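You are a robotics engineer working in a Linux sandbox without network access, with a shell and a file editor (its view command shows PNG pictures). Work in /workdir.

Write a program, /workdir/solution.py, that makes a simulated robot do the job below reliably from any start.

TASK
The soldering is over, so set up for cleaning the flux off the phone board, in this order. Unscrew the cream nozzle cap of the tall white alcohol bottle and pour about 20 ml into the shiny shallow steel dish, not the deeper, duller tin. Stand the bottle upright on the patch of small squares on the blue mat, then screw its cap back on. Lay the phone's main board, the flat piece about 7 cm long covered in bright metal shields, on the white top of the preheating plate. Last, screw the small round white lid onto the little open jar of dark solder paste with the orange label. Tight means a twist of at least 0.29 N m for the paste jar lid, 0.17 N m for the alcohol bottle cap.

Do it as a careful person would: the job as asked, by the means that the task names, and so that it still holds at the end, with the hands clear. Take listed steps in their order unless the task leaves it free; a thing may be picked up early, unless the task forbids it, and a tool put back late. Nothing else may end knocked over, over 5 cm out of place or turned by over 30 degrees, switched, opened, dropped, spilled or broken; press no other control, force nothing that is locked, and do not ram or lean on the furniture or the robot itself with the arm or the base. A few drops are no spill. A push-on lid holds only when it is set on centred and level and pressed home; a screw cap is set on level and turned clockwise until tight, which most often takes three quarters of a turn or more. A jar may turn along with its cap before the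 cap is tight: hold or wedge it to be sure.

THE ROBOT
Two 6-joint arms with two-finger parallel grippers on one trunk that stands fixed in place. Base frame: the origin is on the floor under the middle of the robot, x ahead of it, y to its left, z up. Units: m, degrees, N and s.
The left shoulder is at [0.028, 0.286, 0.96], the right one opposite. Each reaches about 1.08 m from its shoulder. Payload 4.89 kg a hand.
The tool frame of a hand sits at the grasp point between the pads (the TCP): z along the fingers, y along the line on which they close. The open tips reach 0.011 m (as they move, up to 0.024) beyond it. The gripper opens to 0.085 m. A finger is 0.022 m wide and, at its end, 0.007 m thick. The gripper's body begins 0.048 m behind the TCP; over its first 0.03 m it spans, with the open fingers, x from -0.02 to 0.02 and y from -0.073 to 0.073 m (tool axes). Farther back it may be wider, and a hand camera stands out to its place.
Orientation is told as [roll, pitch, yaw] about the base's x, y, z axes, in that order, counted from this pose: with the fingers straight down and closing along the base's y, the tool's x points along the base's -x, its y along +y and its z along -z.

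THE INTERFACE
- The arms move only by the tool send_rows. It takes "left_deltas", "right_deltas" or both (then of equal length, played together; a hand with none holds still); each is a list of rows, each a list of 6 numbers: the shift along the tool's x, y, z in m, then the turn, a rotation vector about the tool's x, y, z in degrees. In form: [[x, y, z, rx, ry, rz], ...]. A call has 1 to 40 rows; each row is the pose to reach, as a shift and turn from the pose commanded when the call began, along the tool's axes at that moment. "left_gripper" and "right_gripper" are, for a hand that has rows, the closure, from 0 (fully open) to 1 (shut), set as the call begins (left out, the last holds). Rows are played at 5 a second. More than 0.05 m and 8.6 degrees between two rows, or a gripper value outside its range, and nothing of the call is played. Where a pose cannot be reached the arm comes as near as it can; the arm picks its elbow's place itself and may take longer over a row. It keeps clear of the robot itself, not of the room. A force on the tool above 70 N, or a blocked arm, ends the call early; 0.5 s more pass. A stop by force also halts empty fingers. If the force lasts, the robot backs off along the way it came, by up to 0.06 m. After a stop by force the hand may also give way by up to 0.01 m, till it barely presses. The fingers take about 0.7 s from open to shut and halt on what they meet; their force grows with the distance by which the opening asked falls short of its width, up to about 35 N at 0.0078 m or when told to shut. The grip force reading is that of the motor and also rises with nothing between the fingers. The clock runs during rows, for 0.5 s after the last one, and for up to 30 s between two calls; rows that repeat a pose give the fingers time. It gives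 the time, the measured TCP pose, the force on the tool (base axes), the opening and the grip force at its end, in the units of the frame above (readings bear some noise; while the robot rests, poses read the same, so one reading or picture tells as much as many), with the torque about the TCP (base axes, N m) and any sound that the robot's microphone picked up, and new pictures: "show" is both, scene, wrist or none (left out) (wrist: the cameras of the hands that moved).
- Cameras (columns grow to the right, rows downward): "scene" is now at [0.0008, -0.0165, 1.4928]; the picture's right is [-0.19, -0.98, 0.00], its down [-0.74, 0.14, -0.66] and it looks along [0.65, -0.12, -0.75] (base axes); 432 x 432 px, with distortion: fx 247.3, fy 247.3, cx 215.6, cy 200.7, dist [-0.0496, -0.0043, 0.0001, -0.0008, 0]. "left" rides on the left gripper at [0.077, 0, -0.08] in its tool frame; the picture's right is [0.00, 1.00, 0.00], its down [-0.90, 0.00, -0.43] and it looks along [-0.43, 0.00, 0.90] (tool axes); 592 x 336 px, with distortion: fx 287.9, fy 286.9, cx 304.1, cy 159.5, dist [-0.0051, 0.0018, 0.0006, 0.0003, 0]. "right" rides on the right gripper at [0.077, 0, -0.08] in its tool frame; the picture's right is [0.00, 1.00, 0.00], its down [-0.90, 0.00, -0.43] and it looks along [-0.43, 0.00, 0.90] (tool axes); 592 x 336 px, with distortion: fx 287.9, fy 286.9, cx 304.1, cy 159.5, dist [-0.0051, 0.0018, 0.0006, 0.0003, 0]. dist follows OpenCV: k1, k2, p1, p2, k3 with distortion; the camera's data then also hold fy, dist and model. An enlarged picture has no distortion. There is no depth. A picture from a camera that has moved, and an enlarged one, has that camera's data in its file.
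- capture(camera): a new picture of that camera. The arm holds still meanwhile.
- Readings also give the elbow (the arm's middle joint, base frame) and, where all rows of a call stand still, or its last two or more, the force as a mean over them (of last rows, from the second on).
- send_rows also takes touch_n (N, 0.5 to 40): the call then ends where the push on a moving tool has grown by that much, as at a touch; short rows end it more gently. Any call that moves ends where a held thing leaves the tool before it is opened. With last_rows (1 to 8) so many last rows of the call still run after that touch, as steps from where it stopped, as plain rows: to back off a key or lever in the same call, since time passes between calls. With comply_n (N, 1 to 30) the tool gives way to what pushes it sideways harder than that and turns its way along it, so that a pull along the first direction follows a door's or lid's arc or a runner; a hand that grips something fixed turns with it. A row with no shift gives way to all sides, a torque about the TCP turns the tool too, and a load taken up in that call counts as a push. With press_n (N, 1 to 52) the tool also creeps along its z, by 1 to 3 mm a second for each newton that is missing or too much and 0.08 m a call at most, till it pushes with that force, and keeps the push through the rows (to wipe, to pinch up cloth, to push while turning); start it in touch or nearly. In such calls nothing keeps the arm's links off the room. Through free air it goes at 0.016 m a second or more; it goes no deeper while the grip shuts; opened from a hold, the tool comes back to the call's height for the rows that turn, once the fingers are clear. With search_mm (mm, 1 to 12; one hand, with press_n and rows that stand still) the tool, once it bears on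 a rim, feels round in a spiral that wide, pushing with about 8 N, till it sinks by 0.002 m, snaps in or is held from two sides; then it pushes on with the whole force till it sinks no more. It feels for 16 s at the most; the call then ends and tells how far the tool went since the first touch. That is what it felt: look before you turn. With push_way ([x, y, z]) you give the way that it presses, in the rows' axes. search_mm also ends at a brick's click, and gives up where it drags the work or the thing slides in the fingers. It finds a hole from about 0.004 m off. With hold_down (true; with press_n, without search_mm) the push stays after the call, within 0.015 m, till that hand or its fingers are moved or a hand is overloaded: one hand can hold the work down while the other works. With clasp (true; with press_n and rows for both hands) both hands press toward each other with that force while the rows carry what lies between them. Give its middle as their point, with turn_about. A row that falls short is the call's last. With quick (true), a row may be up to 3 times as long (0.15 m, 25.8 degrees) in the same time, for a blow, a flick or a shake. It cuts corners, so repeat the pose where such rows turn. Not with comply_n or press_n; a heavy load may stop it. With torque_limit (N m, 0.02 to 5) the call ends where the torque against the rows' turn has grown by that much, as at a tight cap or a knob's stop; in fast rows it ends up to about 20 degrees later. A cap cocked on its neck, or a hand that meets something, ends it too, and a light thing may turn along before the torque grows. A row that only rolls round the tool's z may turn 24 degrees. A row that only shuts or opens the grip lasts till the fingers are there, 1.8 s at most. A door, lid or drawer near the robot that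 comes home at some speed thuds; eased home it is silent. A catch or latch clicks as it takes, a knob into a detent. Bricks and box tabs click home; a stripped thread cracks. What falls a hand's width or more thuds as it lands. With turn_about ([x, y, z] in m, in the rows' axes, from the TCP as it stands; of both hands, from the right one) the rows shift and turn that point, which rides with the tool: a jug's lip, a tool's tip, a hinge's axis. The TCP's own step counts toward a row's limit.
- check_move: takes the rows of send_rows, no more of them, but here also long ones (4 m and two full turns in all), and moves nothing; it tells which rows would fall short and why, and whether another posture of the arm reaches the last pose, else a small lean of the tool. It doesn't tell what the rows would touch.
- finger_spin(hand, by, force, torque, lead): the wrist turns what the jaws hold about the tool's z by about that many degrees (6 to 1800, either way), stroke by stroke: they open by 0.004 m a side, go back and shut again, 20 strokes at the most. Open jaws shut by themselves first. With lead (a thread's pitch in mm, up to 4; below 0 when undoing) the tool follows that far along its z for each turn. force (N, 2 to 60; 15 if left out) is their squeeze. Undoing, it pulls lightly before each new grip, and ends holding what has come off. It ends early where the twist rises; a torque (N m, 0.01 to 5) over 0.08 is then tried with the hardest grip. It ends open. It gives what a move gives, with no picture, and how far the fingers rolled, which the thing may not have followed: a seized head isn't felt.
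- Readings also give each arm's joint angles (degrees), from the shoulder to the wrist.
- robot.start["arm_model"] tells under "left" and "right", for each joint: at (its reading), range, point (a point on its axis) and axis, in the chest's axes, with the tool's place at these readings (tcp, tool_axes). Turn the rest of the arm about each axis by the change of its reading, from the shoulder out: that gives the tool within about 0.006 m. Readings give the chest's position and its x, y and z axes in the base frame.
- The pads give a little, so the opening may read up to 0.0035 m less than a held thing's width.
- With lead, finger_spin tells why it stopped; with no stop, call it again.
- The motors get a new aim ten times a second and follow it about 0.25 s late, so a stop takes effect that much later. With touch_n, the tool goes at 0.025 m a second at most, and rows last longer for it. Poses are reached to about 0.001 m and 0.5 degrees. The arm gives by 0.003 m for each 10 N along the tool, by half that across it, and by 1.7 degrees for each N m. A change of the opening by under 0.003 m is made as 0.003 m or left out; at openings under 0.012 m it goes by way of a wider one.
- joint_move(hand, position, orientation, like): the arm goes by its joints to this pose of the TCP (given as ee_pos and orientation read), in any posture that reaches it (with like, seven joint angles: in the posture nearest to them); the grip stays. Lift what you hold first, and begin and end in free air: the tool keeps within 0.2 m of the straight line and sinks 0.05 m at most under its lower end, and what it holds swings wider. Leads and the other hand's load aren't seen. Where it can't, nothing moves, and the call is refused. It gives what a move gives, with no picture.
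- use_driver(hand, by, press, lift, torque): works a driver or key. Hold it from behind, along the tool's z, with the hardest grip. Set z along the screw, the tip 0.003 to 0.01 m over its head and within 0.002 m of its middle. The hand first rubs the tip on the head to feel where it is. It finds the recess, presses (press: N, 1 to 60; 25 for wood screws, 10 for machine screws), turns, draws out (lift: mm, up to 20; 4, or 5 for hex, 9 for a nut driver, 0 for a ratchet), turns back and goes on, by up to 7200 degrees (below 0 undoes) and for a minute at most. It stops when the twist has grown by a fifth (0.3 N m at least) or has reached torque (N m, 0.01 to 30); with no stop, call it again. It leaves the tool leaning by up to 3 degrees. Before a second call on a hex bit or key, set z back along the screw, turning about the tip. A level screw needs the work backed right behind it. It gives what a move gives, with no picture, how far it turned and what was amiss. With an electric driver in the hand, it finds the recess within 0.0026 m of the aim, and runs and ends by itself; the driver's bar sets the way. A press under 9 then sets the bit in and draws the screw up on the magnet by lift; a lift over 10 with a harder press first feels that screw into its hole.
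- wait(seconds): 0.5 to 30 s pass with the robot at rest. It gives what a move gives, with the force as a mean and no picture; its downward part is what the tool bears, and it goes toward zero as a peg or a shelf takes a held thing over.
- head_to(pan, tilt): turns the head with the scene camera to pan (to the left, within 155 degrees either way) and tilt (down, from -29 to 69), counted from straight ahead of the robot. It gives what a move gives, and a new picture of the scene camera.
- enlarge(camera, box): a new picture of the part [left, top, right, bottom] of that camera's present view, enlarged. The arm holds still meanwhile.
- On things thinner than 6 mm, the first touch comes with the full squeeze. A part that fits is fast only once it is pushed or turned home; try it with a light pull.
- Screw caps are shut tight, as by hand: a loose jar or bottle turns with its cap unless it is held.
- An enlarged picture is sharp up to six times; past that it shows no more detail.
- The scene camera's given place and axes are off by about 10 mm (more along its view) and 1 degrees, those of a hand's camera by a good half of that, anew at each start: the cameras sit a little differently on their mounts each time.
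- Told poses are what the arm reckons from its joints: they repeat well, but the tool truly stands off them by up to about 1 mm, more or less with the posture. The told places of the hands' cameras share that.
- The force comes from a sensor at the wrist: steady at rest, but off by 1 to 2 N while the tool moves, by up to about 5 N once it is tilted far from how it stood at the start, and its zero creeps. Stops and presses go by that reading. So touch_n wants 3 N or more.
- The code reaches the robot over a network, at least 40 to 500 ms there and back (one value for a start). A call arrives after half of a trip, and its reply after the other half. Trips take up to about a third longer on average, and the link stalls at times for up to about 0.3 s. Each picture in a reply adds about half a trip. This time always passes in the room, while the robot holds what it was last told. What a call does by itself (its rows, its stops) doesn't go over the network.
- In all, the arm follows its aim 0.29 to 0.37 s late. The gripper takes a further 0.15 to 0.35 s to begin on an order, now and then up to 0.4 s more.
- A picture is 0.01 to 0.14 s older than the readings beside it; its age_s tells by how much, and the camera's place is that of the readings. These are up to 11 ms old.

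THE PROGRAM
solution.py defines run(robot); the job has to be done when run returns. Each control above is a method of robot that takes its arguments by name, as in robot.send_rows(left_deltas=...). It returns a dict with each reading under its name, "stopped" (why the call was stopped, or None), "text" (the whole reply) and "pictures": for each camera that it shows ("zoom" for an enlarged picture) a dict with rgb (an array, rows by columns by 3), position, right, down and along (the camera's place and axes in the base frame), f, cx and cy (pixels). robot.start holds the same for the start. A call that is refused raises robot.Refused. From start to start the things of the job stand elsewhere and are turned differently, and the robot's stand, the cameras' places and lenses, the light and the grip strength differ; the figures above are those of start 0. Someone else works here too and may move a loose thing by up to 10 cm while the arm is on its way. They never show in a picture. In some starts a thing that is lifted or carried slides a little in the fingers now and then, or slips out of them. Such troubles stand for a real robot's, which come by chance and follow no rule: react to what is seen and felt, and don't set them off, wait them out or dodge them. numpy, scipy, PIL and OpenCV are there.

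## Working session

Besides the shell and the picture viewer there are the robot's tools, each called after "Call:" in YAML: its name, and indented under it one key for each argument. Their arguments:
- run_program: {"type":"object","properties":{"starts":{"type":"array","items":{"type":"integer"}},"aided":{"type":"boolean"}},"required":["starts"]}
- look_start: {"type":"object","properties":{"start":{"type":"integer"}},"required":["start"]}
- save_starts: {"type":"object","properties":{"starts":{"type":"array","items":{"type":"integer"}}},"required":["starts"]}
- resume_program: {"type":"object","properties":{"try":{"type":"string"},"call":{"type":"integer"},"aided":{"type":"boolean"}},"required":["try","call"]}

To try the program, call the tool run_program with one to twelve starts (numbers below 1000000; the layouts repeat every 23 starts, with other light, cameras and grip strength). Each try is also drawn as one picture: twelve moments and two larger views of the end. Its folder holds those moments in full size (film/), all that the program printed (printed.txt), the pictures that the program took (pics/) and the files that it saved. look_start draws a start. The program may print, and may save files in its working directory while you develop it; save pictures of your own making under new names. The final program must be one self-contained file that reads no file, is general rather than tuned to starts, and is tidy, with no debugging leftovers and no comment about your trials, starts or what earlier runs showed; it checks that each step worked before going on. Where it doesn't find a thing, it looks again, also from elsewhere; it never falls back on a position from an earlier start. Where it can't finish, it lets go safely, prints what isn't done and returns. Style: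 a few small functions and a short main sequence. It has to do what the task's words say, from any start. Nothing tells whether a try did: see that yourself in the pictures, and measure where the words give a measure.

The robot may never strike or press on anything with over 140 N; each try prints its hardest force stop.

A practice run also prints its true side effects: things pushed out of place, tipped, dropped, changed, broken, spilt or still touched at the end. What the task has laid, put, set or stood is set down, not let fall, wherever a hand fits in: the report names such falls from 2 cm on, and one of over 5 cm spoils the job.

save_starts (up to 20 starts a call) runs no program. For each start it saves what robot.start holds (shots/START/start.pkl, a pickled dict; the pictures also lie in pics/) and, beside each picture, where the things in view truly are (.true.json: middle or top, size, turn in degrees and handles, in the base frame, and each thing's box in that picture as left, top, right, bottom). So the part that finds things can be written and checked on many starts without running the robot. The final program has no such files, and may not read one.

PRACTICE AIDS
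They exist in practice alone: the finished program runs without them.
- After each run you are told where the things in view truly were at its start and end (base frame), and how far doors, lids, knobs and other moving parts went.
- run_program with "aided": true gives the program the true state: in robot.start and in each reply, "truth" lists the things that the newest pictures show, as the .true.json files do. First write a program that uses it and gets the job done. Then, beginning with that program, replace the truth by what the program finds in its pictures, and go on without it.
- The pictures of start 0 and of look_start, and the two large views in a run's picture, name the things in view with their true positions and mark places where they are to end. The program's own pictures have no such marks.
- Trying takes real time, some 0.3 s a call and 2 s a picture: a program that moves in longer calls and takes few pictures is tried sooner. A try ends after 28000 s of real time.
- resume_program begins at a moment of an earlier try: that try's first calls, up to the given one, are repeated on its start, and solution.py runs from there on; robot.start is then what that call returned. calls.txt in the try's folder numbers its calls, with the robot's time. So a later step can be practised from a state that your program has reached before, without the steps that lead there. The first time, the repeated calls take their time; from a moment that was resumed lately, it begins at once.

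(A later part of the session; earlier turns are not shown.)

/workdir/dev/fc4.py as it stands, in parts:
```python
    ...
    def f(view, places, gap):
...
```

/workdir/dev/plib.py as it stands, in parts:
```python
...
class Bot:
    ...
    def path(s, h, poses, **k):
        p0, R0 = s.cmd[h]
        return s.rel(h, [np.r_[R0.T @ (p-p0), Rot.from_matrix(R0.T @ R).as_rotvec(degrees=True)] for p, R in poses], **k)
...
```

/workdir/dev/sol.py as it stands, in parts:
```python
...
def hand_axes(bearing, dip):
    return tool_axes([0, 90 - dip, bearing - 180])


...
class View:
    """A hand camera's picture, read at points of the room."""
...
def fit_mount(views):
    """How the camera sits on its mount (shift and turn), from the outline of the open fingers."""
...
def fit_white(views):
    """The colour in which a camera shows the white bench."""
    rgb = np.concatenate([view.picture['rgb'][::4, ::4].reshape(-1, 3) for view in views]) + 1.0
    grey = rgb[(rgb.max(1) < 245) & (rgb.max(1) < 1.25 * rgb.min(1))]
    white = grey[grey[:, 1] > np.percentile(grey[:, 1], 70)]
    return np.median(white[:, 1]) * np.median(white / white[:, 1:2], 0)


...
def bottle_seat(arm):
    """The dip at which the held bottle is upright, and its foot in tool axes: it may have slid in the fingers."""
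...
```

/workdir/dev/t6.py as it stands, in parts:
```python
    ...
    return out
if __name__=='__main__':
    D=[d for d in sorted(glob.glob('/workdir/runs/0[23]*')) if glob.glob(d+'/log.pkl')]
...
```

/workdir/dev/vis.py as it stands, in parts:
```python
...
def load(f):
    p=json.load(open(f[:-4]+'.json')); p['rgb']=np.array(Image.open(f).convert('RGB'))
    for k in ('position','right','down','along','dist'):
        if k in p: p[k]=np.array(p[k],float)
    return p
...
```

Call:
run_program:
  starts: [160,161,162,163,164,165,166,167,168,169,170,171]

```text
start 160: the program ran to its end; ended at 757 s after 354 calls; force stops 0; side effects: none; picture: runs/039_start160/film.png
truly, at the start (base frame, m): alcohol bottle middle [0.461, -0.159, 0.803], turned 68.0 degrees; steel dipping dish middle [0.641, 0.016, 0.764], turned -156.0 degrees; mat screw grid top [0.549, 0.124, 0.753], turned -90.0 degrees; phone main board middle [0.452, -0.003, 0.751], turned -152.0 degrees; preheating plate top top [0.805, -0.11, 0.829], turned -90.0 degrees; solder paste jar middle [0.617, 0.123, 0.768], turned -82.0 degrees; alcohol bottle cap middle [0.461, -0.159, 0.865], turned 68.0 degrees; scrap tin middle [0.655, -0.21, 0.768], turned -90.0 degrees; marker pen cap middle [0.653, 0.272, 0.757], turned -1.0 degrees; scrap shield middle [0.643, -0.203, 0.755], turned -120.0 degrees; tweezers arm middle [0.677, 0.261, 0.757], turned to -0.0 degrees (shut 0.0, open 3.0); purple screwdriver middle [0.671, 0.253, 0.757], turned 2.0 degrees; scrap shield middle [0.655, -0.224, 0.755], turned 0.0 degrees; marker pen middle [0.653, 0.222, 0.757], turned -1.0 degrees; tweezers middle [0.677, 0.268, 0.754], turned -177.0 degrees; vibration motor middle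 [0.631, 0.307, 0.754], turned -90.0 degrees
truly, at the end (base frame, m): alcohol bottle middle [0.489, 0.103, 0.806], turned 71.0 degrees; steel dipping dish middle [0.641, 0.016, 0.764], turned -156.0 degrees; mat screw grid top [0.549, 0.124, 0.753], turned -90.0 degrees; phone main board middle [0.801, -0.111, 0.83], turned 91.0 degrees; preheating plate top top [0.805, -0.11, 0.829], turned -90.0 degrees; solder paste jar middle [0.618, 0.124, 0.768], turned -102.0 degrees; flux syringe middle [0.512, 0.328, 0.762], turned 118.0 degrees; grey screwdriver middle [0.479, 0.343, 0.761], turned 125.0 degrees; toothbrush middle [0.475, 0.417, 0.758], turned 129.0 degrees; crumpled tissue middle [0.55, 0.44, 0.76]; flux syringe cap middle [0.479, 0.31, 0.762], turned 118.0 degrees; flex cable middle [0.583, 0.339, 0.755], turned -90.0 degrees; earpiece speaker middle [0.504, 0.298, 0.754], turned -89.0 degrees; phone battery middle [0.567, 0.27, 0.76], turned -91.0 degrees; opened phone middle [0.579, 0.268, 0.757], turned -91.0 degrees; vibration motor middle [0.631, 0.307, 0.754], turned -90.0 degrees
truly, parts that move: tweezers arm turns from 0 (shut) to 3 (open) degrees: -0 at the start, -0 to -0 on the way, -0 at the end; plate temperature dial turns from 0 (shut) to 270 (open) degrees: 0 at the start, 0 to 0 on the way, 0 at the end; preheating plate switch turns from 0 (shut) to 44 (open) degrees: -0 at the start, -0 to -0 on the way, -0 at the end; focus knob turns from -300 (shut) to 300 (open) degrees: -0.2 at the start, -0.2 to -0.2 on the way, -0.2 at the end
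Poured about 19 ml.
Tightened the cap to 0.29 N m.
Tightened the lid to 0.43 N m.
The bench is set up.

start 161: the program ran to its end; ended at 647 s after 383 calls; force stops 0; side effects: none; picture: runs/039_start161/film.png
truly, at the start (base frame, m): alcohol bottle middle [0.468, -0.113, 0.803], turned 81.0 degrees; steel dipping dish middle [0.625, -0.109, 0.764], turned -157.0 degrees; mat screw grid top [0.549, 0.074, 0.753], turned -90.0 degrees; phone main board middle [0.57, -0.258, 0.751], turned -22.0 degrees; preheating plate top top [0.805, -0.16, 0.829], turned -90.0 degrees; solder paste jar middle [0.532, 0.082, 0.768], turned -82.0 degrees; paste jar lid middle [0.52, 0.14, 0.757], turned -90.0 degrees; scrap shield middle [0.655, -0.274, 0.755], turned 0.0 degrees; scrap tin middle [0.655, -0.26, 0.768], turned -90.0 degrees; phone battery middle [0.567, 0.22, 0.76], turned -91.0 degrees; scrap shield middle [0.643, -0.253, 0.755], turned -120.0 degrees; opened phone middle [0.579, 0.218, 0.757], turned -91.0 degrees; plastic pry pick middle [0.495, 0.2, 0.753], turned -90.0 degrees; scrap shield middle [0.667, -0.253, 0.755], turned 120.0 degrees; marker pen middle [0.653, 0.172, 0.757], turned -1.0 degrees; stencil case middle [0.462, 0.2, 0.754], turned -90.0 degrees
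truly, at the end (base frame, m): alcohol bottle middle [0.604, 0.054, 0.806], turned 83.0 degrees; steel dipping dish middle [0.625, -0.109, 0.764], turned -157.0 degrees; mat screw grid top [0.549, 0.074, 0.753], turned -90.0 degrees; phone main board middle [0.806, -0.162, 0.83], turned 91.0 degrees; preheating plate top top [0.805, -0.16, 0.829], turned -90.0 degrees; solder paste jar middle [0.531, 0.082, 0.768], turned -104.0 degrees; crumpled tissue middle [0.55, 0.39, 0.76]; toothbrush middle [0.475, 0.367, 0.758], turned 129.0 degrees; steel spatula middle [0.558, 0.357, 0.755], turned 128.0 degrees; flux syringe middle [0.512, 0.278, 0.762], turned 118.0 degrees; charging board middle [0.577, 0.314, 0.754], turned -90.0 degrees; grey screwdriver middle [0.478, 0.293, 0.761], turned 125.0 degrees; flex cable middle [0.583, 0.289, 0.755], turned -90.0 degrees; board holder middle [0.51, 0.523, 0.769], turned -64.0 degrees; black screwdriver middle [0.594, 0.535, 0.768], turned -174.0 degrees; loudspeaker module middle [0.646, 0.392, 0.754], turned -90.0 degrees
truly, parts that move: preheating plate switch turns from 0 (shut) to 44 (open) degrees: -0 at the start, -0 to -0 on the way, -0 at the end; tweezers arm turns from 0 (shut) to 3 (open) degrees: -0 at the start, -0 to -0 on the way, -0 at the end; plate temperature dial turns from 0 (shut) to 270 (open) degrees: 0 at the start, 0 to 0 on the way, 0 at the end
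Poured about 19 ml.
Tightened the cap to 0.28 N m.
Tightened the lid to 0.41 N m.
The bench is set up.

start 162: the program ran to its end; ended at 646 s after 376 calls; force stops 0; side effects: none; picture: runs/039_start162/film.png
truly, at the start (base frame, m): alcohol bottle middle [0.499, -0.096, 0.803], turned 145.0 degrees; steel dipping dish middle [0.618, -0.066, 0.764], turned 57.0 degrees; mat screw grid top [0.549, 0.124, 0.753], turned -90.0 degrees; phone main board middle [0.548, -0.175, 0.751], turned -141.0 degrees; preheating plate top top [0.805, -0.11, 0.829], turned -90.0 degrees; solder paste jar middle [0.427, 0.158, 0.769], turned 32.0 degrees; alcohol bottle cap middle [0.499, -0.096, 0.865], turned 145.0 degrees; flux syringe cap middle [0.479, 0.31, 0.762], turned 118.0 degrees; plastic pry pick middle [0.495, 0.25, 0.753], turned -90.0 degrees; paste jar lid middle [0.52, 0.19, 0.757], turned -90.0 degrees; phone battery middle [0.567, 0.27, 0.76], turned -91.0 degrees; flux syringe middle [0.512, 0.328, 0.762], turned 118.0 degrees; stencil case middle [0.462, 0.25, 0.754], turned -90.0 degrees; earpiece speaker middle [0.504, 0.298, 0.754], turned -89.0 degrees; grey screwdriver middle [0.479, 0.343, 0.761], turned 125.0 degrees; opened phone middle [0.579, 0.268, 0.757], turned -91.0 degrees
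truly, at the end (base frame, m): alcohol bottle middle [0.595, 0.107, 0.806], turned 156.0 degrees; steel dipping dish middle [0.618, -0.066, 0.764], turned 57.0 degrees; mat screw grid top [0.549, 0.124, 0.753], turned -90.0 degrees; phone main board middle [0.807, -0.108, 0.83], turned 90.0 degrees; preheating plate top top [0.805, -0.11, 0.829], turned -90.0 degrees; solder paste jar middle [0.428, 0.159, 0.769], turned 10.0 degrees; flux syringe middle [0.512, 0.328, 0.762], turned 118.0 degrees; used wick piece middle [0.501, 0.386, 0.753], turned -90.0 degrees; toothbrush middle [0.475, 0.417, 0.758], turned 129.0 degrees; crumpled tissue middle [0.55, 0.44, 0.76]; steel spatula middle [0.558, 0.407, 0.755], turned 128.0 degrees; grey screwdriver middle [0.479, 0.343, 0.761], turned 125.0 degrees; flux syringe cap middle [0.479, 0.31, 0.762], turned 118.0 degrees; charging board middle [0.577, 0.364, 0.754], turned -90.0 degrees; green film scrap middle [0.587, 0.394, 0.753], turned -90.0 degrees; flex cable middle [0.583, 0.339, 0.755], turned -90.0 degrees
truly, parts that move: plate temperature dial turns from 0 (shut) to 270 (open) degrees: 0 at the start, 0 to 0 on the way, 0 at the end; preheating plate switch turns from 0 (shut) to 44 (open) degrees: -0 at the start, -0 to -0 on the way, -0 at the end; tweezers arm turns from 0 (shut) to 3 (open) degrees: -0 at the start, -0 to -0 on the way, -0 at the end
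Poured about 18 ml.
Tightened the cap to 0.30 N m.
Tightened the lid to 0.50 N m.
The bench is set up.

start 163: the program ran to its end; ended at 877 s after 503 calls; force stops 0; side effects: none; picture: runs/039_start163/film.png
truly, at the start (base frame, m): alcohol bottle middle [0.453, -0.032, 0.803], turned 75.0 degrees; steel dipping dish middle [0.646, -0.078, 0.764], turned 130.0 degrees; mat screw grid top [0.549, 0.124, 0.753], turned -90.0 degrees; phone main board middle [0.575, 0.013, 0.751], turned 175.0 degrees; preheating plate top top [0.805, -0.11, 0.829], turned -90.0 degrees; solder paste jar middle [0.459, 0.108, 0.768], turned 164.0 degrees; flex cable middle [0.583, 0.339, 0.755], turned -90.0 degrees; coin motor middle [0.616, 0.355, 0.754], turned -90.0 degrees; dark sim tray middle [0.602, 0.385, 0.756], turned -90.0 degrees; rear camera middle [0.615, 0.375, 0.755], turned -90.0 degrees; charging board middle [0.577, 0.364, 0.754], turned -90.0 degrees; flux syringe middle [0.512, 0.328, 0.762], turned 118.0 degrees; proximity sensor middle [0.634, 0.337, 0.754], turned -90.0 degrees; vibration motor middle [0.631, 0.307, 0.754], turned -90.0 degrees; phone battery middle [0.567, 0.27, 0.76], turned -91.0 degrees; solder mask vial middle [0.672, 0.358, 0.759], turned 1.0 degrees
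truly, at the end (base frame, m): alcohol bottle middle [0.608, 0.105, 0.806], turned 76.0 degrees; steel dipping dish middle [0.646, -0.078, 0.764], turned 130.0 degrees; mat screw grid top [0.549, 0.124, 0.753], turned -90.0 degrees; phone main board middle [0.795, -0.106, 0.83], turned 91.0 degrees; preheating plate top top [0.805, -0.11, 0.829], turned -90.0 degrees; solder paste jar middle [0.459, 0.107, 0.768], turned 167.0 degrees; flux syringe middle [0.512, 0.328, 0.762], turned 118.0 degrees; crumpled tissue middle [0.55, 0.44, 0.76]; toothbrush middle [0.475, 0.417, 0.758], turned 129.0 degrees; grey screwdriver middle [0.479, 0.343, 0.761], turned 125.0 degrees; flux syringe cap middle [0.479, 0.31, 0.762], turned 118.0 degrees; charging board middle [0.577, 0.364, 0.754], turned -90.0 degrees; flex cable middle [0.583, 0.339, 0.755], turned -90.0 degrees; dark sim tray middle [0.602, 0.385, 0.756], turned -90.0 degrees; earpiece speaker middle [0.504, 0.298, 0.754], turned -89.0 degrees; rear camera middle [0.615, 0.375, 0.755], turned -90.0 degrees
truly, parts that move: plate temperature dial turns from 0 (shut) to 270 (open) degrees: 0 at the start, 0 to 0 on the way, 0 at the end; preheating plate switch turns from 0 (shut) to 44 (open) degrees: -0 at the start, -0 to -0 on the way, -0 at the end; tweezers arm turns from 0 (shut) to 3 (open) degrees: -0 at the start, -0 to -0 on the way, -0 at the end; focus knob turns from -300 (shut) to 300 (open) degrees: -0.2 at the start, -0.2 to -0.2 on the way, -0.2 at the end
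Poured about 20 ml.
Tightened the cap to 0.29 N m.
Tightened the lid to 0.44 N m.
The bench is set up.

start 164: the program ran to its end; ended at 667 s after 361 calls; force stops 0; side effects: none; picture: runs/039_start164/film.png
truly, at the start (base frame, m): alcohol bottle middle [0.635, -0.011, 0.803], turned 0.0 degrees; steel dipping dish middle [0.629, 0.08, 0.764], turned -127.0 degrees; mat screw grid top [0.549, 0.174, 0.753], turned -90.0 degrees; phone main board middle [0.475, -0.062, 0.751], turned 124.0 degrees; preheating plate top top [0.805, -0.06, 0.829], turned -90.0 degrees; solder paste jar middle [0.425, 0.165, 0.769], turned 52.0 degrees; alcohol bottle cap middle [0.635, -0.011, 0.865], turned 0.0 degrees; scrap tin middle [0.655, -0.16, 0.768], turned -90.0 degrees; scrap shield middle [0.655, -0.174, 0.755], turned 0.0 degrees; scrap shield middle [0.643, -0.153, 0.755], turned -120.0 degrees; scrap shield middle [0.667, -0.153, 0.755], turned 120.0 degrees; preheating plate switch middle [0.717, -0.14, 0.775], turned to -0.0 degrees (shut 0.0, open 44.0); marker pen cap middle [0.653, 0.322, 0.757], turned -1.0 degrees; plate temperature dial middle [0.72, -0.084, 0.779], turned to 0.0 degrees (shut 0.0, open 270.0); purple screwdriver middle [0.671, 0.303, 0.757], turned 2.0 degrees; vibration motor middle [0.631, 0.357, 0.754], turned -90.0 degrees
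truly, at the end (base frame, m): alcohol bottle middle [0.59, 0.155, 0.806], turned 16.0 degrees; steel dipping dish middle [0.629, 0.08, 0.764], turned -127.0 degrees; mat screw grid top [0.549, 0.174, 0.753], turned -90.0 degrees; phone main board middle [0.798, -0.057, 0.83], turned 91.0 degrees; preheating plate top top [0.805, -0.06, 0.829], turned -90.0 degrees; solder paste jar middle [0.427, 0.164, 0.769], turned 30.0 degrees; flux syringe middle [0.512, 0.378, 0.762], turned 118.0 degrees; flux syringe cap middle [0.479, 0.36, 0.762], turned 118.0 degrees; grey screwdriver middle [0.479, 0.393, 0.761], turned 125.0 degrees; earpiece speaker middle [0.504, 0.348, 0.754], turned -89.0 degrees; phone battery middle [0.567, 0.32, 0.76], turned -91.0 degrees; used wick piece middle [0.501, 0.436, 0.753], turned -90.0 degrees; flex cable middle [0.583, 0.389, 0.755], turned -90.0 degrees; charging board middle [0.577, 0.414, 0.754], turned -90.0 degrees; alcohol bottle cap middle [0.59, 0.155, 0.868], turned 22.0 degrees; steel spatula middle [0.558, 0.457, 0.755], turned 128.0 degrees
truly, parts that move: preheating plate switch turns from 0 (shut) to 44 (open) degrees: -0 at the start, -0 to -0 on the way, -0 at the end; plate temperature dial turns from 0 (shut) to 270 (open) degrees: 0 at the start, 0 to 0 on the way, 0 at the end; tweezers arm turns from 0 (shut) to 3 (open) degrees: -0 at the start, -0 to -0 on the way, -0 at the end
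Poured about 19 ml.
Tightened the cap to 0.32 N m.
Tightened the lid to 0.41 N m.
The bench is set up.

start 165: the program ran to its end; ended at 693 s after 393 calls; force stops 0; side effects: none; picture: runs/039_start165/film.png
truly, at the start (base frame, m): alcohol bottle middle [0.618, -0.045, 0.803], turned -49.0 degrees; steel dipping dish middle [0.518, -0.038, 0.764], turned -166.0 degrees; mat screw grid top [0.599, 0.124, 0.753], turned -90.0 degrees; phone main board middle [0.607, -0.112, 0.751], turned -17.0 degrees; preheating plate top top [0.855, -0.11, 0.829], turned -90.0 degrees; solder paste jar middle [0.662, 0.127, 0.768], turned 52.0 degrees; alcohol bottle cap middle [0.618, -0.045, 0.865], turned -49.0 degrees; scrap tin middle [0.705, -0.21, 0.768], turned -90.0 degrees; scrap shield middle [0.693, -0.203, 0.755], turned -120.0 degrees; scrap shield middle [0.705, -0.224, 0.755], turned 0.0 degrees; preheating plate switch middle [0.767, -0.19, 0.775], turned to -0.0 degrees (shut 0.0, open 44.0); scrap shield middle [0.717, -0.203, 0.755], turned 120.0 degrees; plate temperature dial middle [0.77, -0.134, 0.779], turned to 0.0 degrees (shut 0.0, open 270.0); preheating plate middle [0.854, -0.11, 0.789], turned -90.0 degrees; paste jar lid middle [0.57, 0.19, 0.757], turned -90.0 degrees; stencil case middle [0.512, 0.25, 0.754], turned -90.0 degrees
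truly, at the end (base frame, m): alcohol bottle middle [0.54, 0.108, 0.806], turned -34.0 degrees; steel dipping dish middle [0.518, -0.038, 0.764], turned -166.0 degrees; mat screw grid top [0.599, 0.124, 0.753], turned -90.0 degrees; phone main board middle [0.852, -0.11, 0.83], turned 90.0 degrees; preheating plate top top [0.855, -0.11, 0.829], turned -90.0 degrees; solder paste jar middle [0.663, 0.127, 0.768], turned 48.0 degrees; grey screwdriver middle [0.529, 0.343, 0.761], turned 125.0 degrees; toothbrush middle [0.525, 0.417, 0.758], turned 129.0 degrees; flux syringe middle [0.562, 0.328, 0.762], turned 118.0 degrees; flux syringe cap middle [0.529, 0.31, 0.762], turned 118.0 degrees; crumpled tissue middle [0.6, 0.44, 0.76]; earpiece speaker middle [0.554, 0.298, 0.754], turned -89.0 degrees; flex cable middle [0.633, 0.339, 0.755], turned -90.0 degrees; stencil case middle [0.512, 0.25, 0.754], turned -90.0 degrees; plastic pry pick middle [0.545, 0.25, 0.753], turned -90.0 degrees; phone battery middle [0.617, 0.27, 0.76], turned -91.0 degrees
truly, parts that move: preheating plate switch turns from 0 (shut) to 44 (open) degrees: -0 at the start, -0 to -0 on the way, -0 at the end; plate temperature dial turns from 0 (shut) to 270 (open) degrees: 0 at the start, 0 to 0 on the way, 0 at the end; tweezers arm turns from 0 (shut) to 3 (open) degrees: -0 at the start, -0 to -0 on the way, -0 at the end
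Poured about 21 ml.
Tightened the cap to 0.29 N m.
Tightened the lid to 0.50 N m.
The bench is set up.

start 166: the program ran to its end; ended at 738 s after 371 calls; force stops 0; side effects: none; picture: runs/039_start166/film.png
truly, at the start (base frame, m): alcohol bottle middle [0.433, -0.089, 0.803], turned -21.0 degrees; steel dipping dish middle [0.611, -0.041, 0.764], turned -105.0 degrees; mat screw grid top [0.549, 0.124, 0.753], turned -90.0 degrees; phone main board middle [0.489, -0.151, 0.751], turned -43.0 degrees; preheating plate top top [0.805, -0.11, 0.829], turned -90.0 degrees; solder paste jar middle [0.592, 0.14, 0.768], turned 8.0 degrees; alcohol bottle cap middle [0.433, -0.089, 0.865], turned -21.0 degrees; phone battery middle [0.567, 0.27, 0.76], turned -91.0 degrees; opened phone middle [0.579, 0.268, 0.757], turned -91.0 degrees; marker pen cap middle [0.653, 0.272, 0.757], turned -1.0 degrees; flux syringe middle [0.512, 0.328, 0.762], turned 118.0 degrees; vibration motor middle [0.631, 0.307, 0.754], turned -90.0 degrees; marker pen middle [0.653, 0.222, 0.757], turned -1.0 degrees; scrap tin middle [0.655, -0.21, 0.768], turned -90.0 degrees; flex cable middle [0.583, 0.339, 0.755], turned -90.0 degrees; purple screwdriver middle [0.671, 0.253, 0.757], turned 2.0 degrees
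truly, at the end (base frame, m): alcohol bottle middle [0.492, 0.107, 0.806], turned -20.0 degrees; steel dipping dish middle [0.611, -0.041, 0.764], turned -105.0 degrees; mat screw grid top [0.549, 0.124, 0.753], turned -90.0 degrees; phone main board middle [0.805, -0.113, 0.83], turned 91.0 degrees; preheating plate top top [0.805, -0.11, 0.829], turned -90.0 degrees; solder paste jar middle [0.593, 0.14, 0.768], turned 2.0 degrees; flux syringe middle [0.512, 0.328, 0.762], turned 118.0 degrees; crumpled tissue middle [0.55, 0.44, 0.76]; grey screwdriver middle [0.479, 0.343, 0.761], turned 125.0 degrees; toothbrush middle [0.475, 0.417, 0.758], turned 129.0 degrees; flux syringe cap middle [0.479, 0.31, 0.762], turned 118.0 degrees; flex cable middle [0.583, 0.339, 0.755], turned -90.0 degrees; earpiece speaker middle [0.504, 0.298, 0.754], turned -89.0 degrees; phone battery middle [0.567, 0.27, 0.76], turned -91.0 degrees; opened phone middle [0.579, 0.268, 0.757], turned -91.0 degrees; vibration motor middle [0.631, 0.307, 0.754], turned -90.0 degrees
truly, parts that move: plate temperature dial turns from 0 (shut) to 270 (open) degrees: 0 at the start, 0 to 0 on the way, 0 at the end; preheating plate switch turns from 0 (shut) to 44 (open) degrees: -0 at the start, -0 to -0 on the way, -0 at the end; tweezers arm turns from 0 (shut) to 3 (open) degrees: -0 at the start, -0 to -0 on the way, -0 at the end; focus knob turns from -300 (shut) to 300 (open) degrees: -0.2 at the start, -0.2 to -0.2 on the way, -0.2 at the end
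Poured about 19 ml.
Tightened the cap to 0.29 N m.
Tightened the lid to 0.41 N m.
The bench is set up.

start 167: the program ran to its end; ended at 674 s after 361 calls; force stops 0; side effects: none; picture: runs/039_start167/film.png
truly, at the start (base frame, m): alcohol bottle middle [0.53, 0.085, 0.803], turned 5.0 degrees; steel dipping dish middle [0.639, 0.078, 0.764], turned -107.0 degrees; mat screw grid top [0.549, 0.174, 0.753], turned -90.0 degrees; phone main board middle [0.589, -0.022, 0.751], turned 110.0 degrees; preheating plate top top [0.805, -0.06, 0.829], turned -90.0 degrees; solder paste jar middle [0.537, 0.187, 0.768], turned -155.0 degrees; flux syringe middle [0.512, 0.378, 0.762], turned 118.0 degrees; flex cable middle [0.583, 0.389, 0.755], turned -90.0 degrees; phone battery middle [0.567, 0.32, 0.76], turned -91.0 degrees; charging board middle [0.577, 0.414, 0.754], turned -90.0 degrees; coin motor middle [0.616, 0.405, 0.754], turned -90.0 degrees; dark sim tray middle [0.602, 0.435, 0.756], turned -90.0 degrees; rear camera middle [0.615, 0.425, 0.755], turned -90.0 degrees; vibration motor middle [0.631, 0.357, 0.754], turned -90.0 degrees; opened phone middle [0.579, 0.318, 0.757], turned -91.0 degrees; proximity sensor middle [0.634, 0.387, 0.754], turned -90.0 degrees
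truly, at the end (base frame, m): alcohol bottle middle [0.607, 0.157, 0.806], turned 9.0 degrees; steel dipping dish middle [0.639, 0.078, 0.764], turned -107.0 degrees; mat screw grid top [0.549, 0.174, 0.753], turned -90.0 degrees; phone main board middle [0.805, -0.06, 0.83], turned 90.0 degrees; preheating plate top top [0.805, -0.06, 0.829], turned -90.0 degrees; solder paste jar middle [0.536, 0.187, 0.768], turned -172.0 degrees; flux syringe middle [0.512, 0.378, 0.762], turned 118.0 degrees; grey screwdriver middle [0.479, 0.393, 0.761], turned 125.0 degrees; earpiece speaker middle [0.504, 0.348, 0.754], turned -89.0 degrees; phone battery middle [0.567, 0.32, 0.76], turned -91.0 degrees; flex cable middle [0.583, 0.389, 0.755], turned -90.0 degrees; opened phone middle [0.579, 0.318, 0.757], turned -91.0 degrees; alcohol bottle cap middle [0.607, 0.157, 0.868], turned 106.0 degrees; plastic pry pick middle [0.495, 0.3, 0.753], turned -90.0 degrees; toothbrush middle [0.475, 0.467, 0.758], turned 129.0 degrees; crumpled tissue middle [0.55, 0.49, 0.76]
truly, parts that move: preheating plate switch turns from 0 (shut) to 44 (open) degrees: -0 at the start, -0 to -0 on the way, -0 at the end; plate temperature dial turns from 0 (shut) to 270 (open) degrees: 0 at the start, 0 to 0 on the way, 0 at the end; tweezers arm turns from 0 (shut) to 3 (open) degrees: -0 at the start, -0 to -0 on the way, -0 at the end
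Poured about 19 ml.
Tightened the cap to 0.29 N m.
Tightened the lid to 0.44 N m.
The bench is set up.

start 168: the program ran to its end; ended at 616 s after 352 calls; force stops 0; side effects: none; picture: runs/039_start168/film.png
truly, at the start (base frame, m): alcohol bottle middle [0.427, 0.012, 0.803], turned 141.0 degrees; steel dipping dish middle [0.589, -0.084, 0.764], turned -170.0 degrees; mat screw grid top [0.499, 0.124, 0.753], turned -90.0 degrees; phone main board middle [0.515, -0.165, 0.751], turned 127.0 degrees; preheating plate top top [0.755, -0.11, 0.829], turned -90.0 degrees; solder paste jar middle [0.439, 0.128, 0.768], turned -176.0 degrees; scrap tin middle [0.605, -0.21, 0.768], turned -90.0 degrees; scrap shield middle [0.593, -0.203, 0.755], turned -120.0 degrees; scrap shield middle [0.605, -0.224, 0.755], turned 0.0 degrees; iron stand middle [0.685, 0.215, 0.772], turned -90.0 degrees; scrap shield middle [0.617, -0.203, 0.755], turned 120.0 degrees; alcohol bottle cap middle [0.427, 0.012, 0.865], turned 141.0 degrees; preheating plate switch middle [0.667, -0.19, 0.775], turned to -0.0 degrees (shut 0.0, open 44.0); plate temperature dial middle [0.67, -0.134, 0.779], turned to 0.0 degrees (shut 0.0, open 270.0); marker pen middle [0.603, 0.222, 0.757], turned -1.0 degrees; tweezers arm middle [0.627, 0.261, 0.757], turned to -0.0 degrees (shut 0.0, open 3.0)
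truly, at the end (base frame, m): alcohol bottle middle [0.55, 0.106, 0.806], turned 140.0 degrees; steel dipping dish middle [0.589, -0.084, 0.764], turned -170.0 degrees; mat screw grid top [0.499, 0.124, 0.753], turned -90.0 degrees; phone main board middle [0.75, -0.109, 0.83], turned 91.0 degrees; preheating plate top top [0.755, -0.11, 0.829], turned -90.0 degrees; solder paste jar middle [0.438, 0.122, 0.768], turned 170.0 degrees; charging board middle [0.527, 0.364, 0.754], turned -90.0 degrees; steel spatula middle [0.508, 0.407, 0.755], turned 128.0 degrees; crumpled tissue middle [0.5, 0.44, 0.76]; flux syringe middle [0.462, 0.328, 0.762], turned 118.0 degrees; flex cable middle [0.533, 0.339, 0.755], turned -90.0 degrees; coin motor middle [0.566, 0.355, 0.754], turned -90.0 degrees; proximity sensor middle [0.584, 0.337, 0.754], turned -90.0 degrees; solder mask vial cap middle [0.622, 0.368, 0.759], turned 1.0 degrees; shield plate middle [0.607, 0.403, 0.754], turned -90.0 degrees; toothbrush middle [0.425, 0.417, 0.758], turned 129.0 degrees
truly, parts that move: preheating plate switch turns from 0 (shut) to 44 (open) degrees: -0 at the start, -0 to -0 on the way, -0 at the end; plate temperature dial turns from 0 (shut) to 270 (open) degrees: 0 at the start, 0 to 0 on the way, 0 at the end; tweezers arm turns from 0 (shut) to 3 (open) degrees: -0 at the start, -0 to -0 on the way, -0 at the end
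Poured about 19 ml.
Tightened the cap to 0.28 N m.
Tightened the lid to 0.48 N m.
The bench is set up.

start 169: the program ran to its end; ended at 634 s after 359 calls; force stops 0; side effects: none; picture: runs/039_start169/film.png
truly, at the start (base frame, m): alcohol bottle middle [0.465, -0.048, 0.803], turned 159.0 degrees; steel dipping dish middle [0.548, -0.143, 0.764], turned -130.0 degrees; mat screw grid top [0.549, 0.174, 0.753], turned -90.0 degrees; phone main board middle [0.426, -0.119, 0.751], turned 132.0 degrees; preheating plate top top [0.805, -0.06, 0.829], turned -90.0 degrees; solder paste jar middle [0.44, 0.156, 0.768], turned 5.0 degrees; alcohol bottle cap middle [0.465, -0.048, 0.865], turned 159.0 degrees; scrap tin middle [0.655, -0.16, 0.768], turned -90.0 degrees; scrap shield middle [0.655, -0.174, 0.755], turned 0.0 degrees; scrap shield middle [0.643, -0.153, 0.755], turned -120.0 degrees; paste jar lid middle [0.52, 0.24, 0.757], turned -90.0 degrees; phone battery middle [0.567, 0.32, 0.76], turned -91.0 degrees; scrap shield middle [0.667, -0.153, 0.755], turned 120.0 degrees; opened phone middle [0.579, 0.318, 0.757], turned -91.0 degrees; plastic pry pick middle [0.495, 0.3, 0.753], turned -90.0 degrees; preheating plate switch middle [0.717, -0.14, 0.775], turned to -0.0 degrees (shut 0.0, open 44.0)
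truly, at the end (base frame, m): alcohol bottle middle [0.59, 0.157, 0.806], turned 169.0 degrees; steel dipping dish middle [0.548, -0.143, 0.764], turned -130.0 degrees; mat screw grid top [0.549, 0.174, 0.753], turned -90.0 degrees; phone main board middle [0.804, -0.058, 0.83], turned 91.0 degrees; preheating plate top top [0.805, -0.06, 0.829], turned -90.0 degrees; solder paste jar middle [0.44, 0.154, 0.768], turned 2.0 degrees; flux syringe middle [0.512, 0.378, 0.762], turned 118.0 degrees; flux syringe cap middle [0.479, 0.36, 0.762], turned 118.0 degrees; grey screwdriver middle [0.479, 0.393, 0.761], turned 125.0 degrees; earpiece speaker middle [0.504, 0.348, 0.754], turned -89.0 degrees; phone battery middle [0.567, 0.32, 0.76], turned -91.0 degrees; flex cable middle [0.583, 0.389, 0.755], turned -90.0 degrees; charging board middle [0.577, 0.414, 0.754], turned -90.0 degrees; alcohol bottle cap middle [0.59, 0.157, 0.868], turned -96.0 degrees; opened phone middle [0.579, 0.318, 0.757], turned -91.0 degrees; toothbrush middle [0.475, 0.467, 0.758], turned 129.0 degrees
truly, parts that move: preheating plate switch turns from 0 (shut) to 44 (open) degrees: -0 at the start, -0 to -0 on the way, -0 at the end; plate temperature dial turns from 0 (shut) to 270 (open) degrees: 0 at the start, 0 to 0 on the way, 0 at the end; tweezers arm turns from 0 (shut) to 3 (open) degrees: -0 at the start, -0 to -0 on the way, -0 at the end
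Poured about 19 ml.
Tightened the cap to 0.28 N m.
Tightened the lid to 0.51 N m.
The bench is set up.

start 170: the program ran to its end; ended at 730 s after 384 calls; force stops 0; side effects: none; picture: runs/039_start170/film.png
truly, at the start (base frame, m): alcohol bottle middle [0.538, 0.07, 0.803], turned -177.0 degrees; steel dipping dish middle [0.565, -0.062, 0.764], turned 170.0 degrees; mat screw grid top [0.549, 0.174, 0.753], turned -90.0 degrees; phone main board middle [0.47, -0.06, 0.751], turned -44.0 degrees; preheating plate top top [0.805, -0.06, 0.829], turned -90.0 degrees; solder paste jar middle [0.455, 0.146, 0.768], turned 55.0 degrees; phone battery middle [0.567, 0.32, 0.76], turned -91.0 degrees; opened phone middle [0.579, 0.318, 0.757], turned -91.0 degrees; scrap tin middle [0.655, -0.16, 0.768], turned -90.0 degrees; flux syringe middle [0.512, 0.378, 0.762], turned 118.0 degrees; flex cable middle [0.583, 0.389, 0.755], turned -90.0 degrees; vibration motor middle [0.631, 0.357, 0.754], turned -90.0 degrees; marker pen cap middle [0.653, 0.322, 0.757], turned -1.0 degrees; scrap shield middle [0.643, -0.153, 0.755], turned -120.0 degrees; scrap shield middle [0.655, -0.174, 0.755], turned 0.0 degrees; earpiece speaker middle [0.504, 0.348, 0.754], turned -89.0 degrees
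truly, at the end (base frame, m): alcohol bottle middle [0.597, 0.158, 0.806], turned -166.0 degrees; steel dipping dish middle [0.565, -0.062, 0.764], turned 170.0 degrees; mat screw grid top [0.549, 0.174, 0.753], turned -90.0 degrees; phone main board middle [0.794, -0.061, 0.83], turned 91.0 degrees; preheating plate top top [0.805, -0.06, 0.829], turned -90.0 degrees; solder paste jar middle [0.454, 0.146, 0.768], turned 68.0 degrees; flux syringe middle [0.512, 0.378, 0.762], turned 118.0 degrees; flux syringe cap middle [0.479, 0.36, 0.762], turned 118.0 degrees; grey screwdriver middle [0.479, 0.393, 0.761], turned 125.0 degrees; earpiece speaker middle [0.504, 0.348, 0.754], turned -89.0 degrees; phone battery middle [0.567, 0.32, 0.76], turned -91.0 degrees; flex cable middle [0.583, 0.389, 0.755], turned -90.0 degrees; charging board middle [0.577, 0.414, 0.754], turned -90.0 degrees; alcohol bottle cap middle [0.597, 0.158, 0.868], turned -73.0 degrees; steel spatula middle [0.558, 0.457, 0.755], turned 128.0 degrees; opened phone middle [0.579, 0.318, 0.757], turned -91.0 degrees
truly, parts that move: plate temperature dial turns from 0 (shut) to 270 (open) degrees: 0 at the start, 0 to 0 on the way, 0 at the end; preheating plate switch turns from 0 (shut) to 44 (open) degrees: -0 at the start, -0 to -0 on the way, -0 at the end; tweezers arm turns from 0 (shut) to 3 (open) degrees: -0 at the start, -0 to -0 on the way, -0 at the end
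Poured about 19 ml.
Tightened the cap to 0.29 N m.
Tightened the lid to 0.45 N m.
The bench is set up.

start 171: the program ran to its end; ended at 654 s after 359 calls; force stops 0; side effects: none; picture: runs/039_start171/film.png
truly, at the start (base frame, m): alcohol bottle middle [0.38, -0.072, 0.803], turned 25.0 degrees; steel dipping dish middle [0.563, -0.102, 0.764], turned -120.0 degrees; mat screw grid top [0.499, 0.074, 0.753], turned -90.0 degrees; phone main board middle [0.514, -0.246, 0.751], turned -146.0 degrees; preheating plate top top [0.755, -0.16, 0.829], turned -90.0 degrees; solder paste jar middle [0.55, 0.094, 0.768], turned -33.0 degrees; scrap tin middle [0.605, -0.26, 0.768], turned -90.0 degrees; preheating plate switch middle [0.667, -0.24, 0.775], turned to -0.0 degrees (shut 0.0, open 44.0); scrap shield middle [0.593, -0.253, 0.755], turned -120.0 degrees; plate temperature dial middle [0.67, -0.184, 0.779], turned to 0.0 degrees (shut 0.0, open 270.0); scrap shield middle [0.605, -0.274, 0.755], turned 0.0 degrees; scrap shield middle [0.617, -0.253, 0.755], turned 120.0 degrees; phone battery middle [0.517, 0.22, 0.76], turned -91.0 degrees; opened phone middle [0.529, 0.218, 0.757], turned -91.0 degrees; alcohol bottle cap middle [0.38, -0.072, 0.865], turned 25.0 degrees; flux syringe middle [0.462, 0.278, 0.762], turned 118.0 degrees
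truly, at the end (base frame, m): alcohol bottle middle [0.444, 0.057, 0.806], turned 13.0 degrees; steel dipping dish middle [0.563, -0.102, 0.764], turned -120.0 degrees; mat screw grid top [0.499, 0.074, 0.753], turned -90.0 degrees; phone main board middle [0.751, -0.162, 0.83], turned 91.0 degrees; preheating plate top top [0.755, -0.16, 0.829], turned -90.0 degrees; solder paste jar middle [0.551, 0.094, 0.768], turned -29.0 degrees; focus knob middle [0.561, 0.624, 0.965], turned to -0.2 degrees (shut -300.0, open 300.0); crumpled tissue middle [0.5, 0.39, 0.76]; charging board middle [0.527, 0.314, 0.754], turned -90.0 degrees; loudspeaker module middle [0.596, 0.392, 0.754], turned -90.0 degrees; toothbrush middle [0.425, 0.367, 0.758], turned 129.0 degrees; flex cable middle [0.533, 0.289, 0.755], turned -90.0 degrees; flux syringe middle [0.462, 0.278, 0.762], turned 118.0 degrees; shield plate middle [0.607, 0.353, 0.754], turned -90.0 degrees; steel pry card middle [0.596, 0.435, 0.753], turned -89.0 degrees; black screwdriver middle [0.544, 0.534, 0.768], turned -174.0 degrees
truly, parts that move: preheating plate switch turns from 0 (shut) to 44 (open) degrees: -0 at the start, -0 to -0 on the way, -0 at the end; plate temperature dial turns from 0 (shut) to 270 (open) degrees: 0 at the start, 0 to 0 on the way, 0 at the end; focus knob turns from -300 (shut) to 300 (open) degrees: -0.2 at the start, -0.2 to -0.2 on the way, -0.2 at the end; tweezers arm turns from 0 (shut) to 3 (open) degrees: -0 at the start, -0 to -0 on the way, -0 at the end
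Poured about 19 ml.
Tightened the cap to 0.29 N m.
Tightened the lid to 0.49 N m.
The bench is set up.
```

```bash
cd /workdir/dev && cat > ends.py <<'E'
import glob,sys,json,numpy as np,cv2
from PIL import Image
T=[]
for d in sorted(glob.glob(f'/workdir/runs/{sys.argv[1]}_*')):
    F=sorted(glob.glob(d+'/pics/*.png'),key=lambda f:int(f.split('/')[-1].split('_')[0]))
    R=[f for f in F if f.endswith('right.png')]; Lf=[f for f in F if f.endswith('left.png')]
    side=[f for f in R if abs(json.load(open(f[:-4]+'.json'))['along'][2]+.76)<.03 and abs(json.load(open(f[:-4]+'.json'))['along'][1])>.4]
    row=np.hstack([cv2.resize(np.array(Image.open(f).convert('RGB'))[:,110:490],(226,200),interpolation=cv2.INTER_AREA) for f in (side[-1],R[-1],Lf[-1])])
    cv2.putText(row,d.split('start')[1],(4,18),0,.6,(255,255,0),2); T.append(row)
    print(d.split('/')[-1],''.join({'left':'l','right':'r'}.get(f.split('_')[-1][:-4],'z') for f in F[3:]))
T+=[T[0]*0]*(len(T)%2)
Image.fromarray(np.vstack([np.hstack(T[i:i+2]) for i in range(0,len(T),2)])).save('/tmp/a.png')
E
python ends.py 039; ls ../runs/039_start163 ../runs/039_start163/film; grep -v "send_rows$\|capture$\|enlarge$" ../runs/039_start163/calls.txt | head
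```

```text
039_start160 llllllrrrrrrrrrlllrrrllzzzzzzzzzzzzzzzzzlllrrrrrrrrrrrrlllllll
039_start161 llllllrrrrrrrrrlllrrrllzzzzzzzzzzzzzzzzzzzlllrrrrrrrrrrrrrrrlllllll
039_start162 llllllrrrrrrrrrlllrrrllzzzzzzzzzzzzzzzzzzlllrrrrrrrrrrrrrrrrlllllll
039_start163 llllllrrrrrrrrrlllrrllllllllllllllllllllllllllrrllzzzzzzzzzzzzzzzzzzlllrrrrrrrrrrrrlllllll
039_start164 llllllrrrrrrrrrlllrrrllzzzzzzzzzzzzzzzzzzlllrrrrrrrrrrrrrrrlllllll
039_start165 llllllrrrrrrrrrlllrrrllzzzzzzzzzzzzzzzzzzlllrrrrrrrrrrrrrrrrrrlllllll
039_start166 llllllrrrrrrrrrlllrrrllzzzzzzzzzzzzzzzzzlllrrrrrrrrrrrrrrrlllllll
039_start167 llllllrrrrrrrrrlllrrrllzzzzzzzzzzzzzzzzzzzlllrrrrrrrrrrrrlllllll
039_start168 llllllrrrrrrrrrlllrrrllzzzzzzzzzzzzzzzzzlllrrrrrrrrrrrrlllllll
039_start169 llllllrrrrrrrrrlllrrrllzzzzzzzzzzzzzzzzzzlllrrrrrrrrrrrrlllllll
039_start170 llllllrrrrrrrrrlllrrrllzzzzzzzzzzzzzzzzzlllrrrrrrrrrrrrrrrrrrlllllll
039_start171 llllllrrrrrrrrrlllrrrllzzzzzzzzzzzzzzzzzzzlllrrrrrrrrrrrrlllllll
../runs/039_start163:
calls.txt
film
film.png
pics
printed.txt
solution.py

../runs/039_start163/film:
00_0s.png
01_34s.png
02_67s.png
03_109s.png
04_153s.png
05_223s.png
06_276s.png
07_385s.png
08_535s.png
09_701s.png
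10_779s.png
11_877s.png
```

View /tmp/a.png

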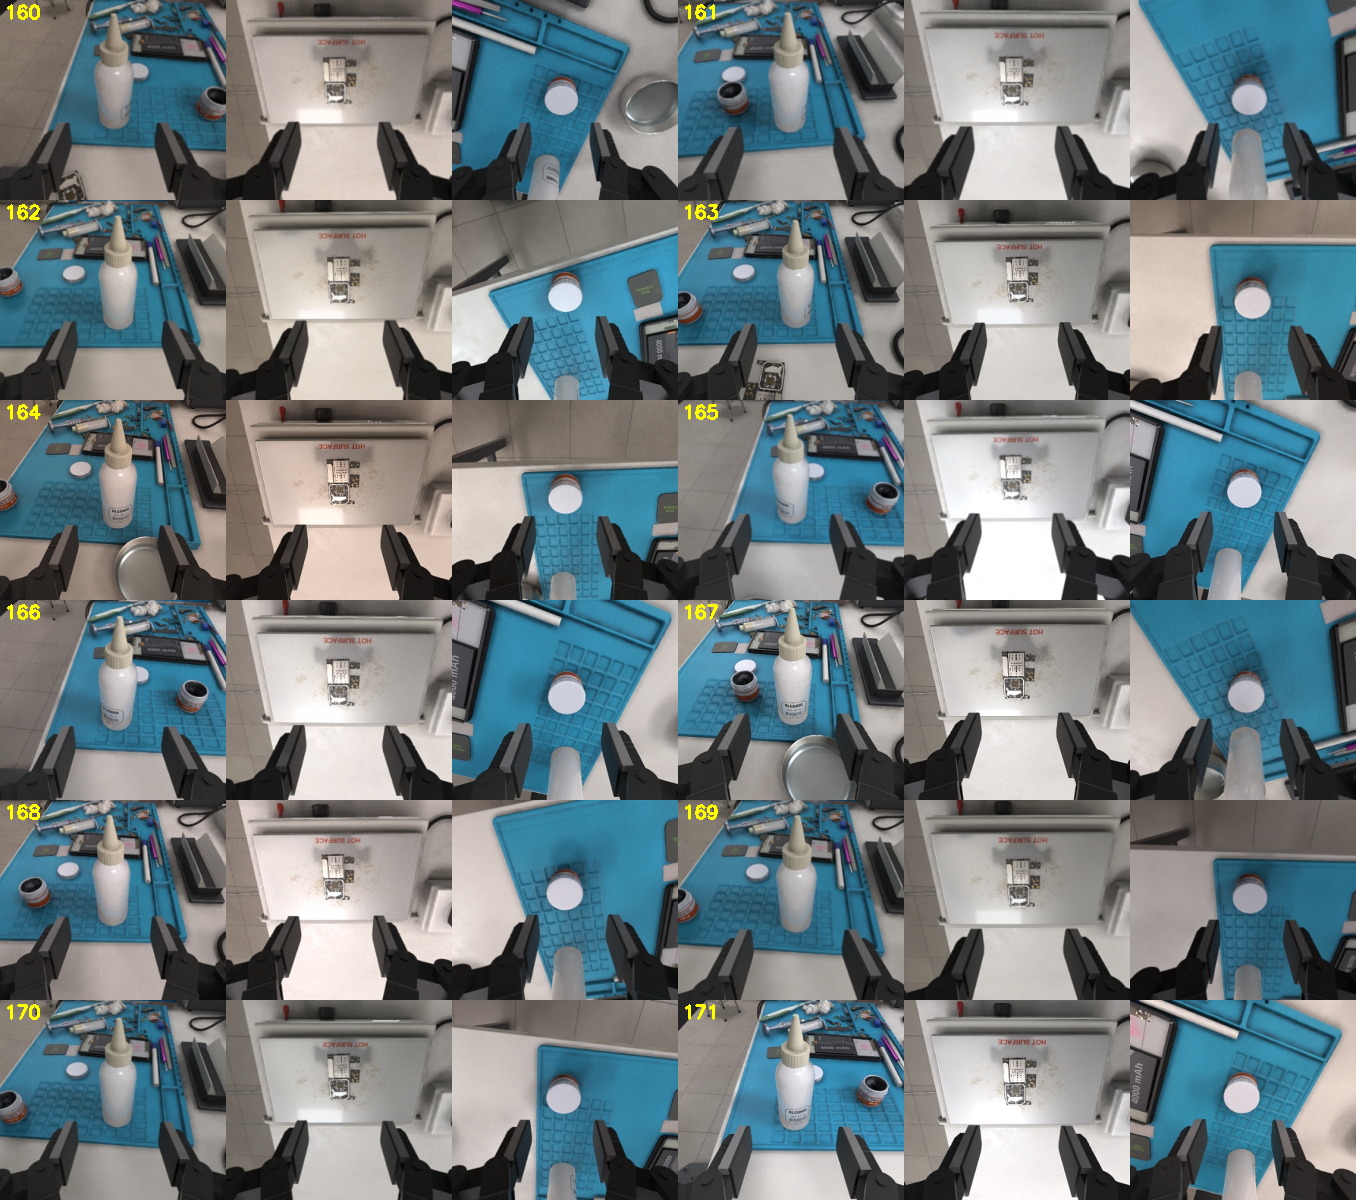

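```bash
cd /workdir/dev && cat > u1.py <<'E'
import glob,sys,json,numpy as np,cv2,re
from PIL import Image
from sol import *
def pics(d): return sorted(glob.glob(d+'/pics/*.png'),key=lambda f:int(f.split('/')[-1].split('_')[0]))[3:]
def load(f): p=json.load(open(f[:-4]+'.json')); p['rgb']=np.array(Image.open(f).convert('RGB')); return p
class A:
    def check_hold(s,w): pass
    def look(s): return View(s.p,(np.zeros(3),np.eye(3)))
if __name__=='__main__':
  for d in sorted(glob.glob(f'/workdir/runs/{sys.argv[1]}_*')):
    F=pics(d); s=''.join({'left':'l','right':'r'}.get(f.split('_')[-1][:-4],'z') for f in F)
    i=s.index('r'); V=[View(load(f),(np.zeros(3),np.eye(3))) for f in F[i:i+6]]; a=A(); a.mount,a.white=fit_mount(V),fit_white(V)
    a.p=load(F[s.index('r',s.rindex('z'))+1]); st=bottle_seat(a)
    print(d[-3:],'lean',st.dip-24,'slide %.0f mm'%(-56-1000*(hand_axes(0,st.dip)@st.foot)[2]),[f'{m.group(1)}{len(m.group(0))}' for m in re.finditer(r'(.)\1*',s)])
E
python u1.py 039; python - <<'E'
import sys; sys.path.insert(0,'/workdir/dev')
from u1 import *
F=pics('/workdir/runs/039_start163')
I=[cv2.resize(load(F[i])['rgb'],(330,188),interpolation=cv2.INTER_AREA) for i in (18,19,20,24,28,29,30,34,35,36,37,38,40,42,44,45)]
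Image.fromarray(np.vstack([np.hstack(I[i:i+4]) for i in range(0,16,4)])).save('/tmp/a.png')
E
```

```text
160 lean 0 slide 0 mm ['l6', 'r9', 'l3', 'r3', 'l2', 'z17', 'l3', 'r12', 'l7']
161 lean 0 slide 1 mm ['l6', 'r9', 'l3', 'r3', 'l2', 'z19', 'l3', 'r15', 'l7']
162 lean 0 slide 1 mm ['l6', 'r9', 'l3', 'r3', 'l2', 'z18', 'l3', 'r16', 'l7']
163 lean 0 slide 1 mm ['l6', 'r9', 'l3', 'r2', 'l26', 'r2', 'l2', 'z18', 'l3', 'r12', 'l7']
164 lean 0 slide -1 mm ['l6', 'r9', 'l3', 'r3', 'l2', 'z18', 'l3', 'r15', 'l7']
165 lean 0 slide 1 mm ['l6', 'r9', 'l3', 'r3', 'l2', 'z18', 'l3', 'r18', 'l7']
166 lean 0 slide 1 mm ['l6', 'r9', 'l3', 'r3', 'l2', 'z17', 'l3', 'r15', 'l7']
167 lean 0 slide 1 mm ['l6', 'r9', 'l3', 'r3', 'l2', 'z19', 'l3', 'r12', 'l7']
168 lean 0 slide 1 mm ['l6', 'r9', 'l3', 'r3', 'l2', 'z17', 'l3', 'r12', 'l7']
169 lean 0 slide 0 mm ['l6', 'r9', 'l3', 'r3', 'l2', 'z18', 'l3', 'r12', 'l7']
170 lean 0 slide 0 mm ['l6', 'r9', 'l3', 'r3', 'l2', 'z17', 'l3', 'r18', 'l7']
171 lean 0 slide 0 mm ['l6', 'r9', 'l3', 'r3', 'l2', 'z19', 'l3', 'r12', 'l7']
```

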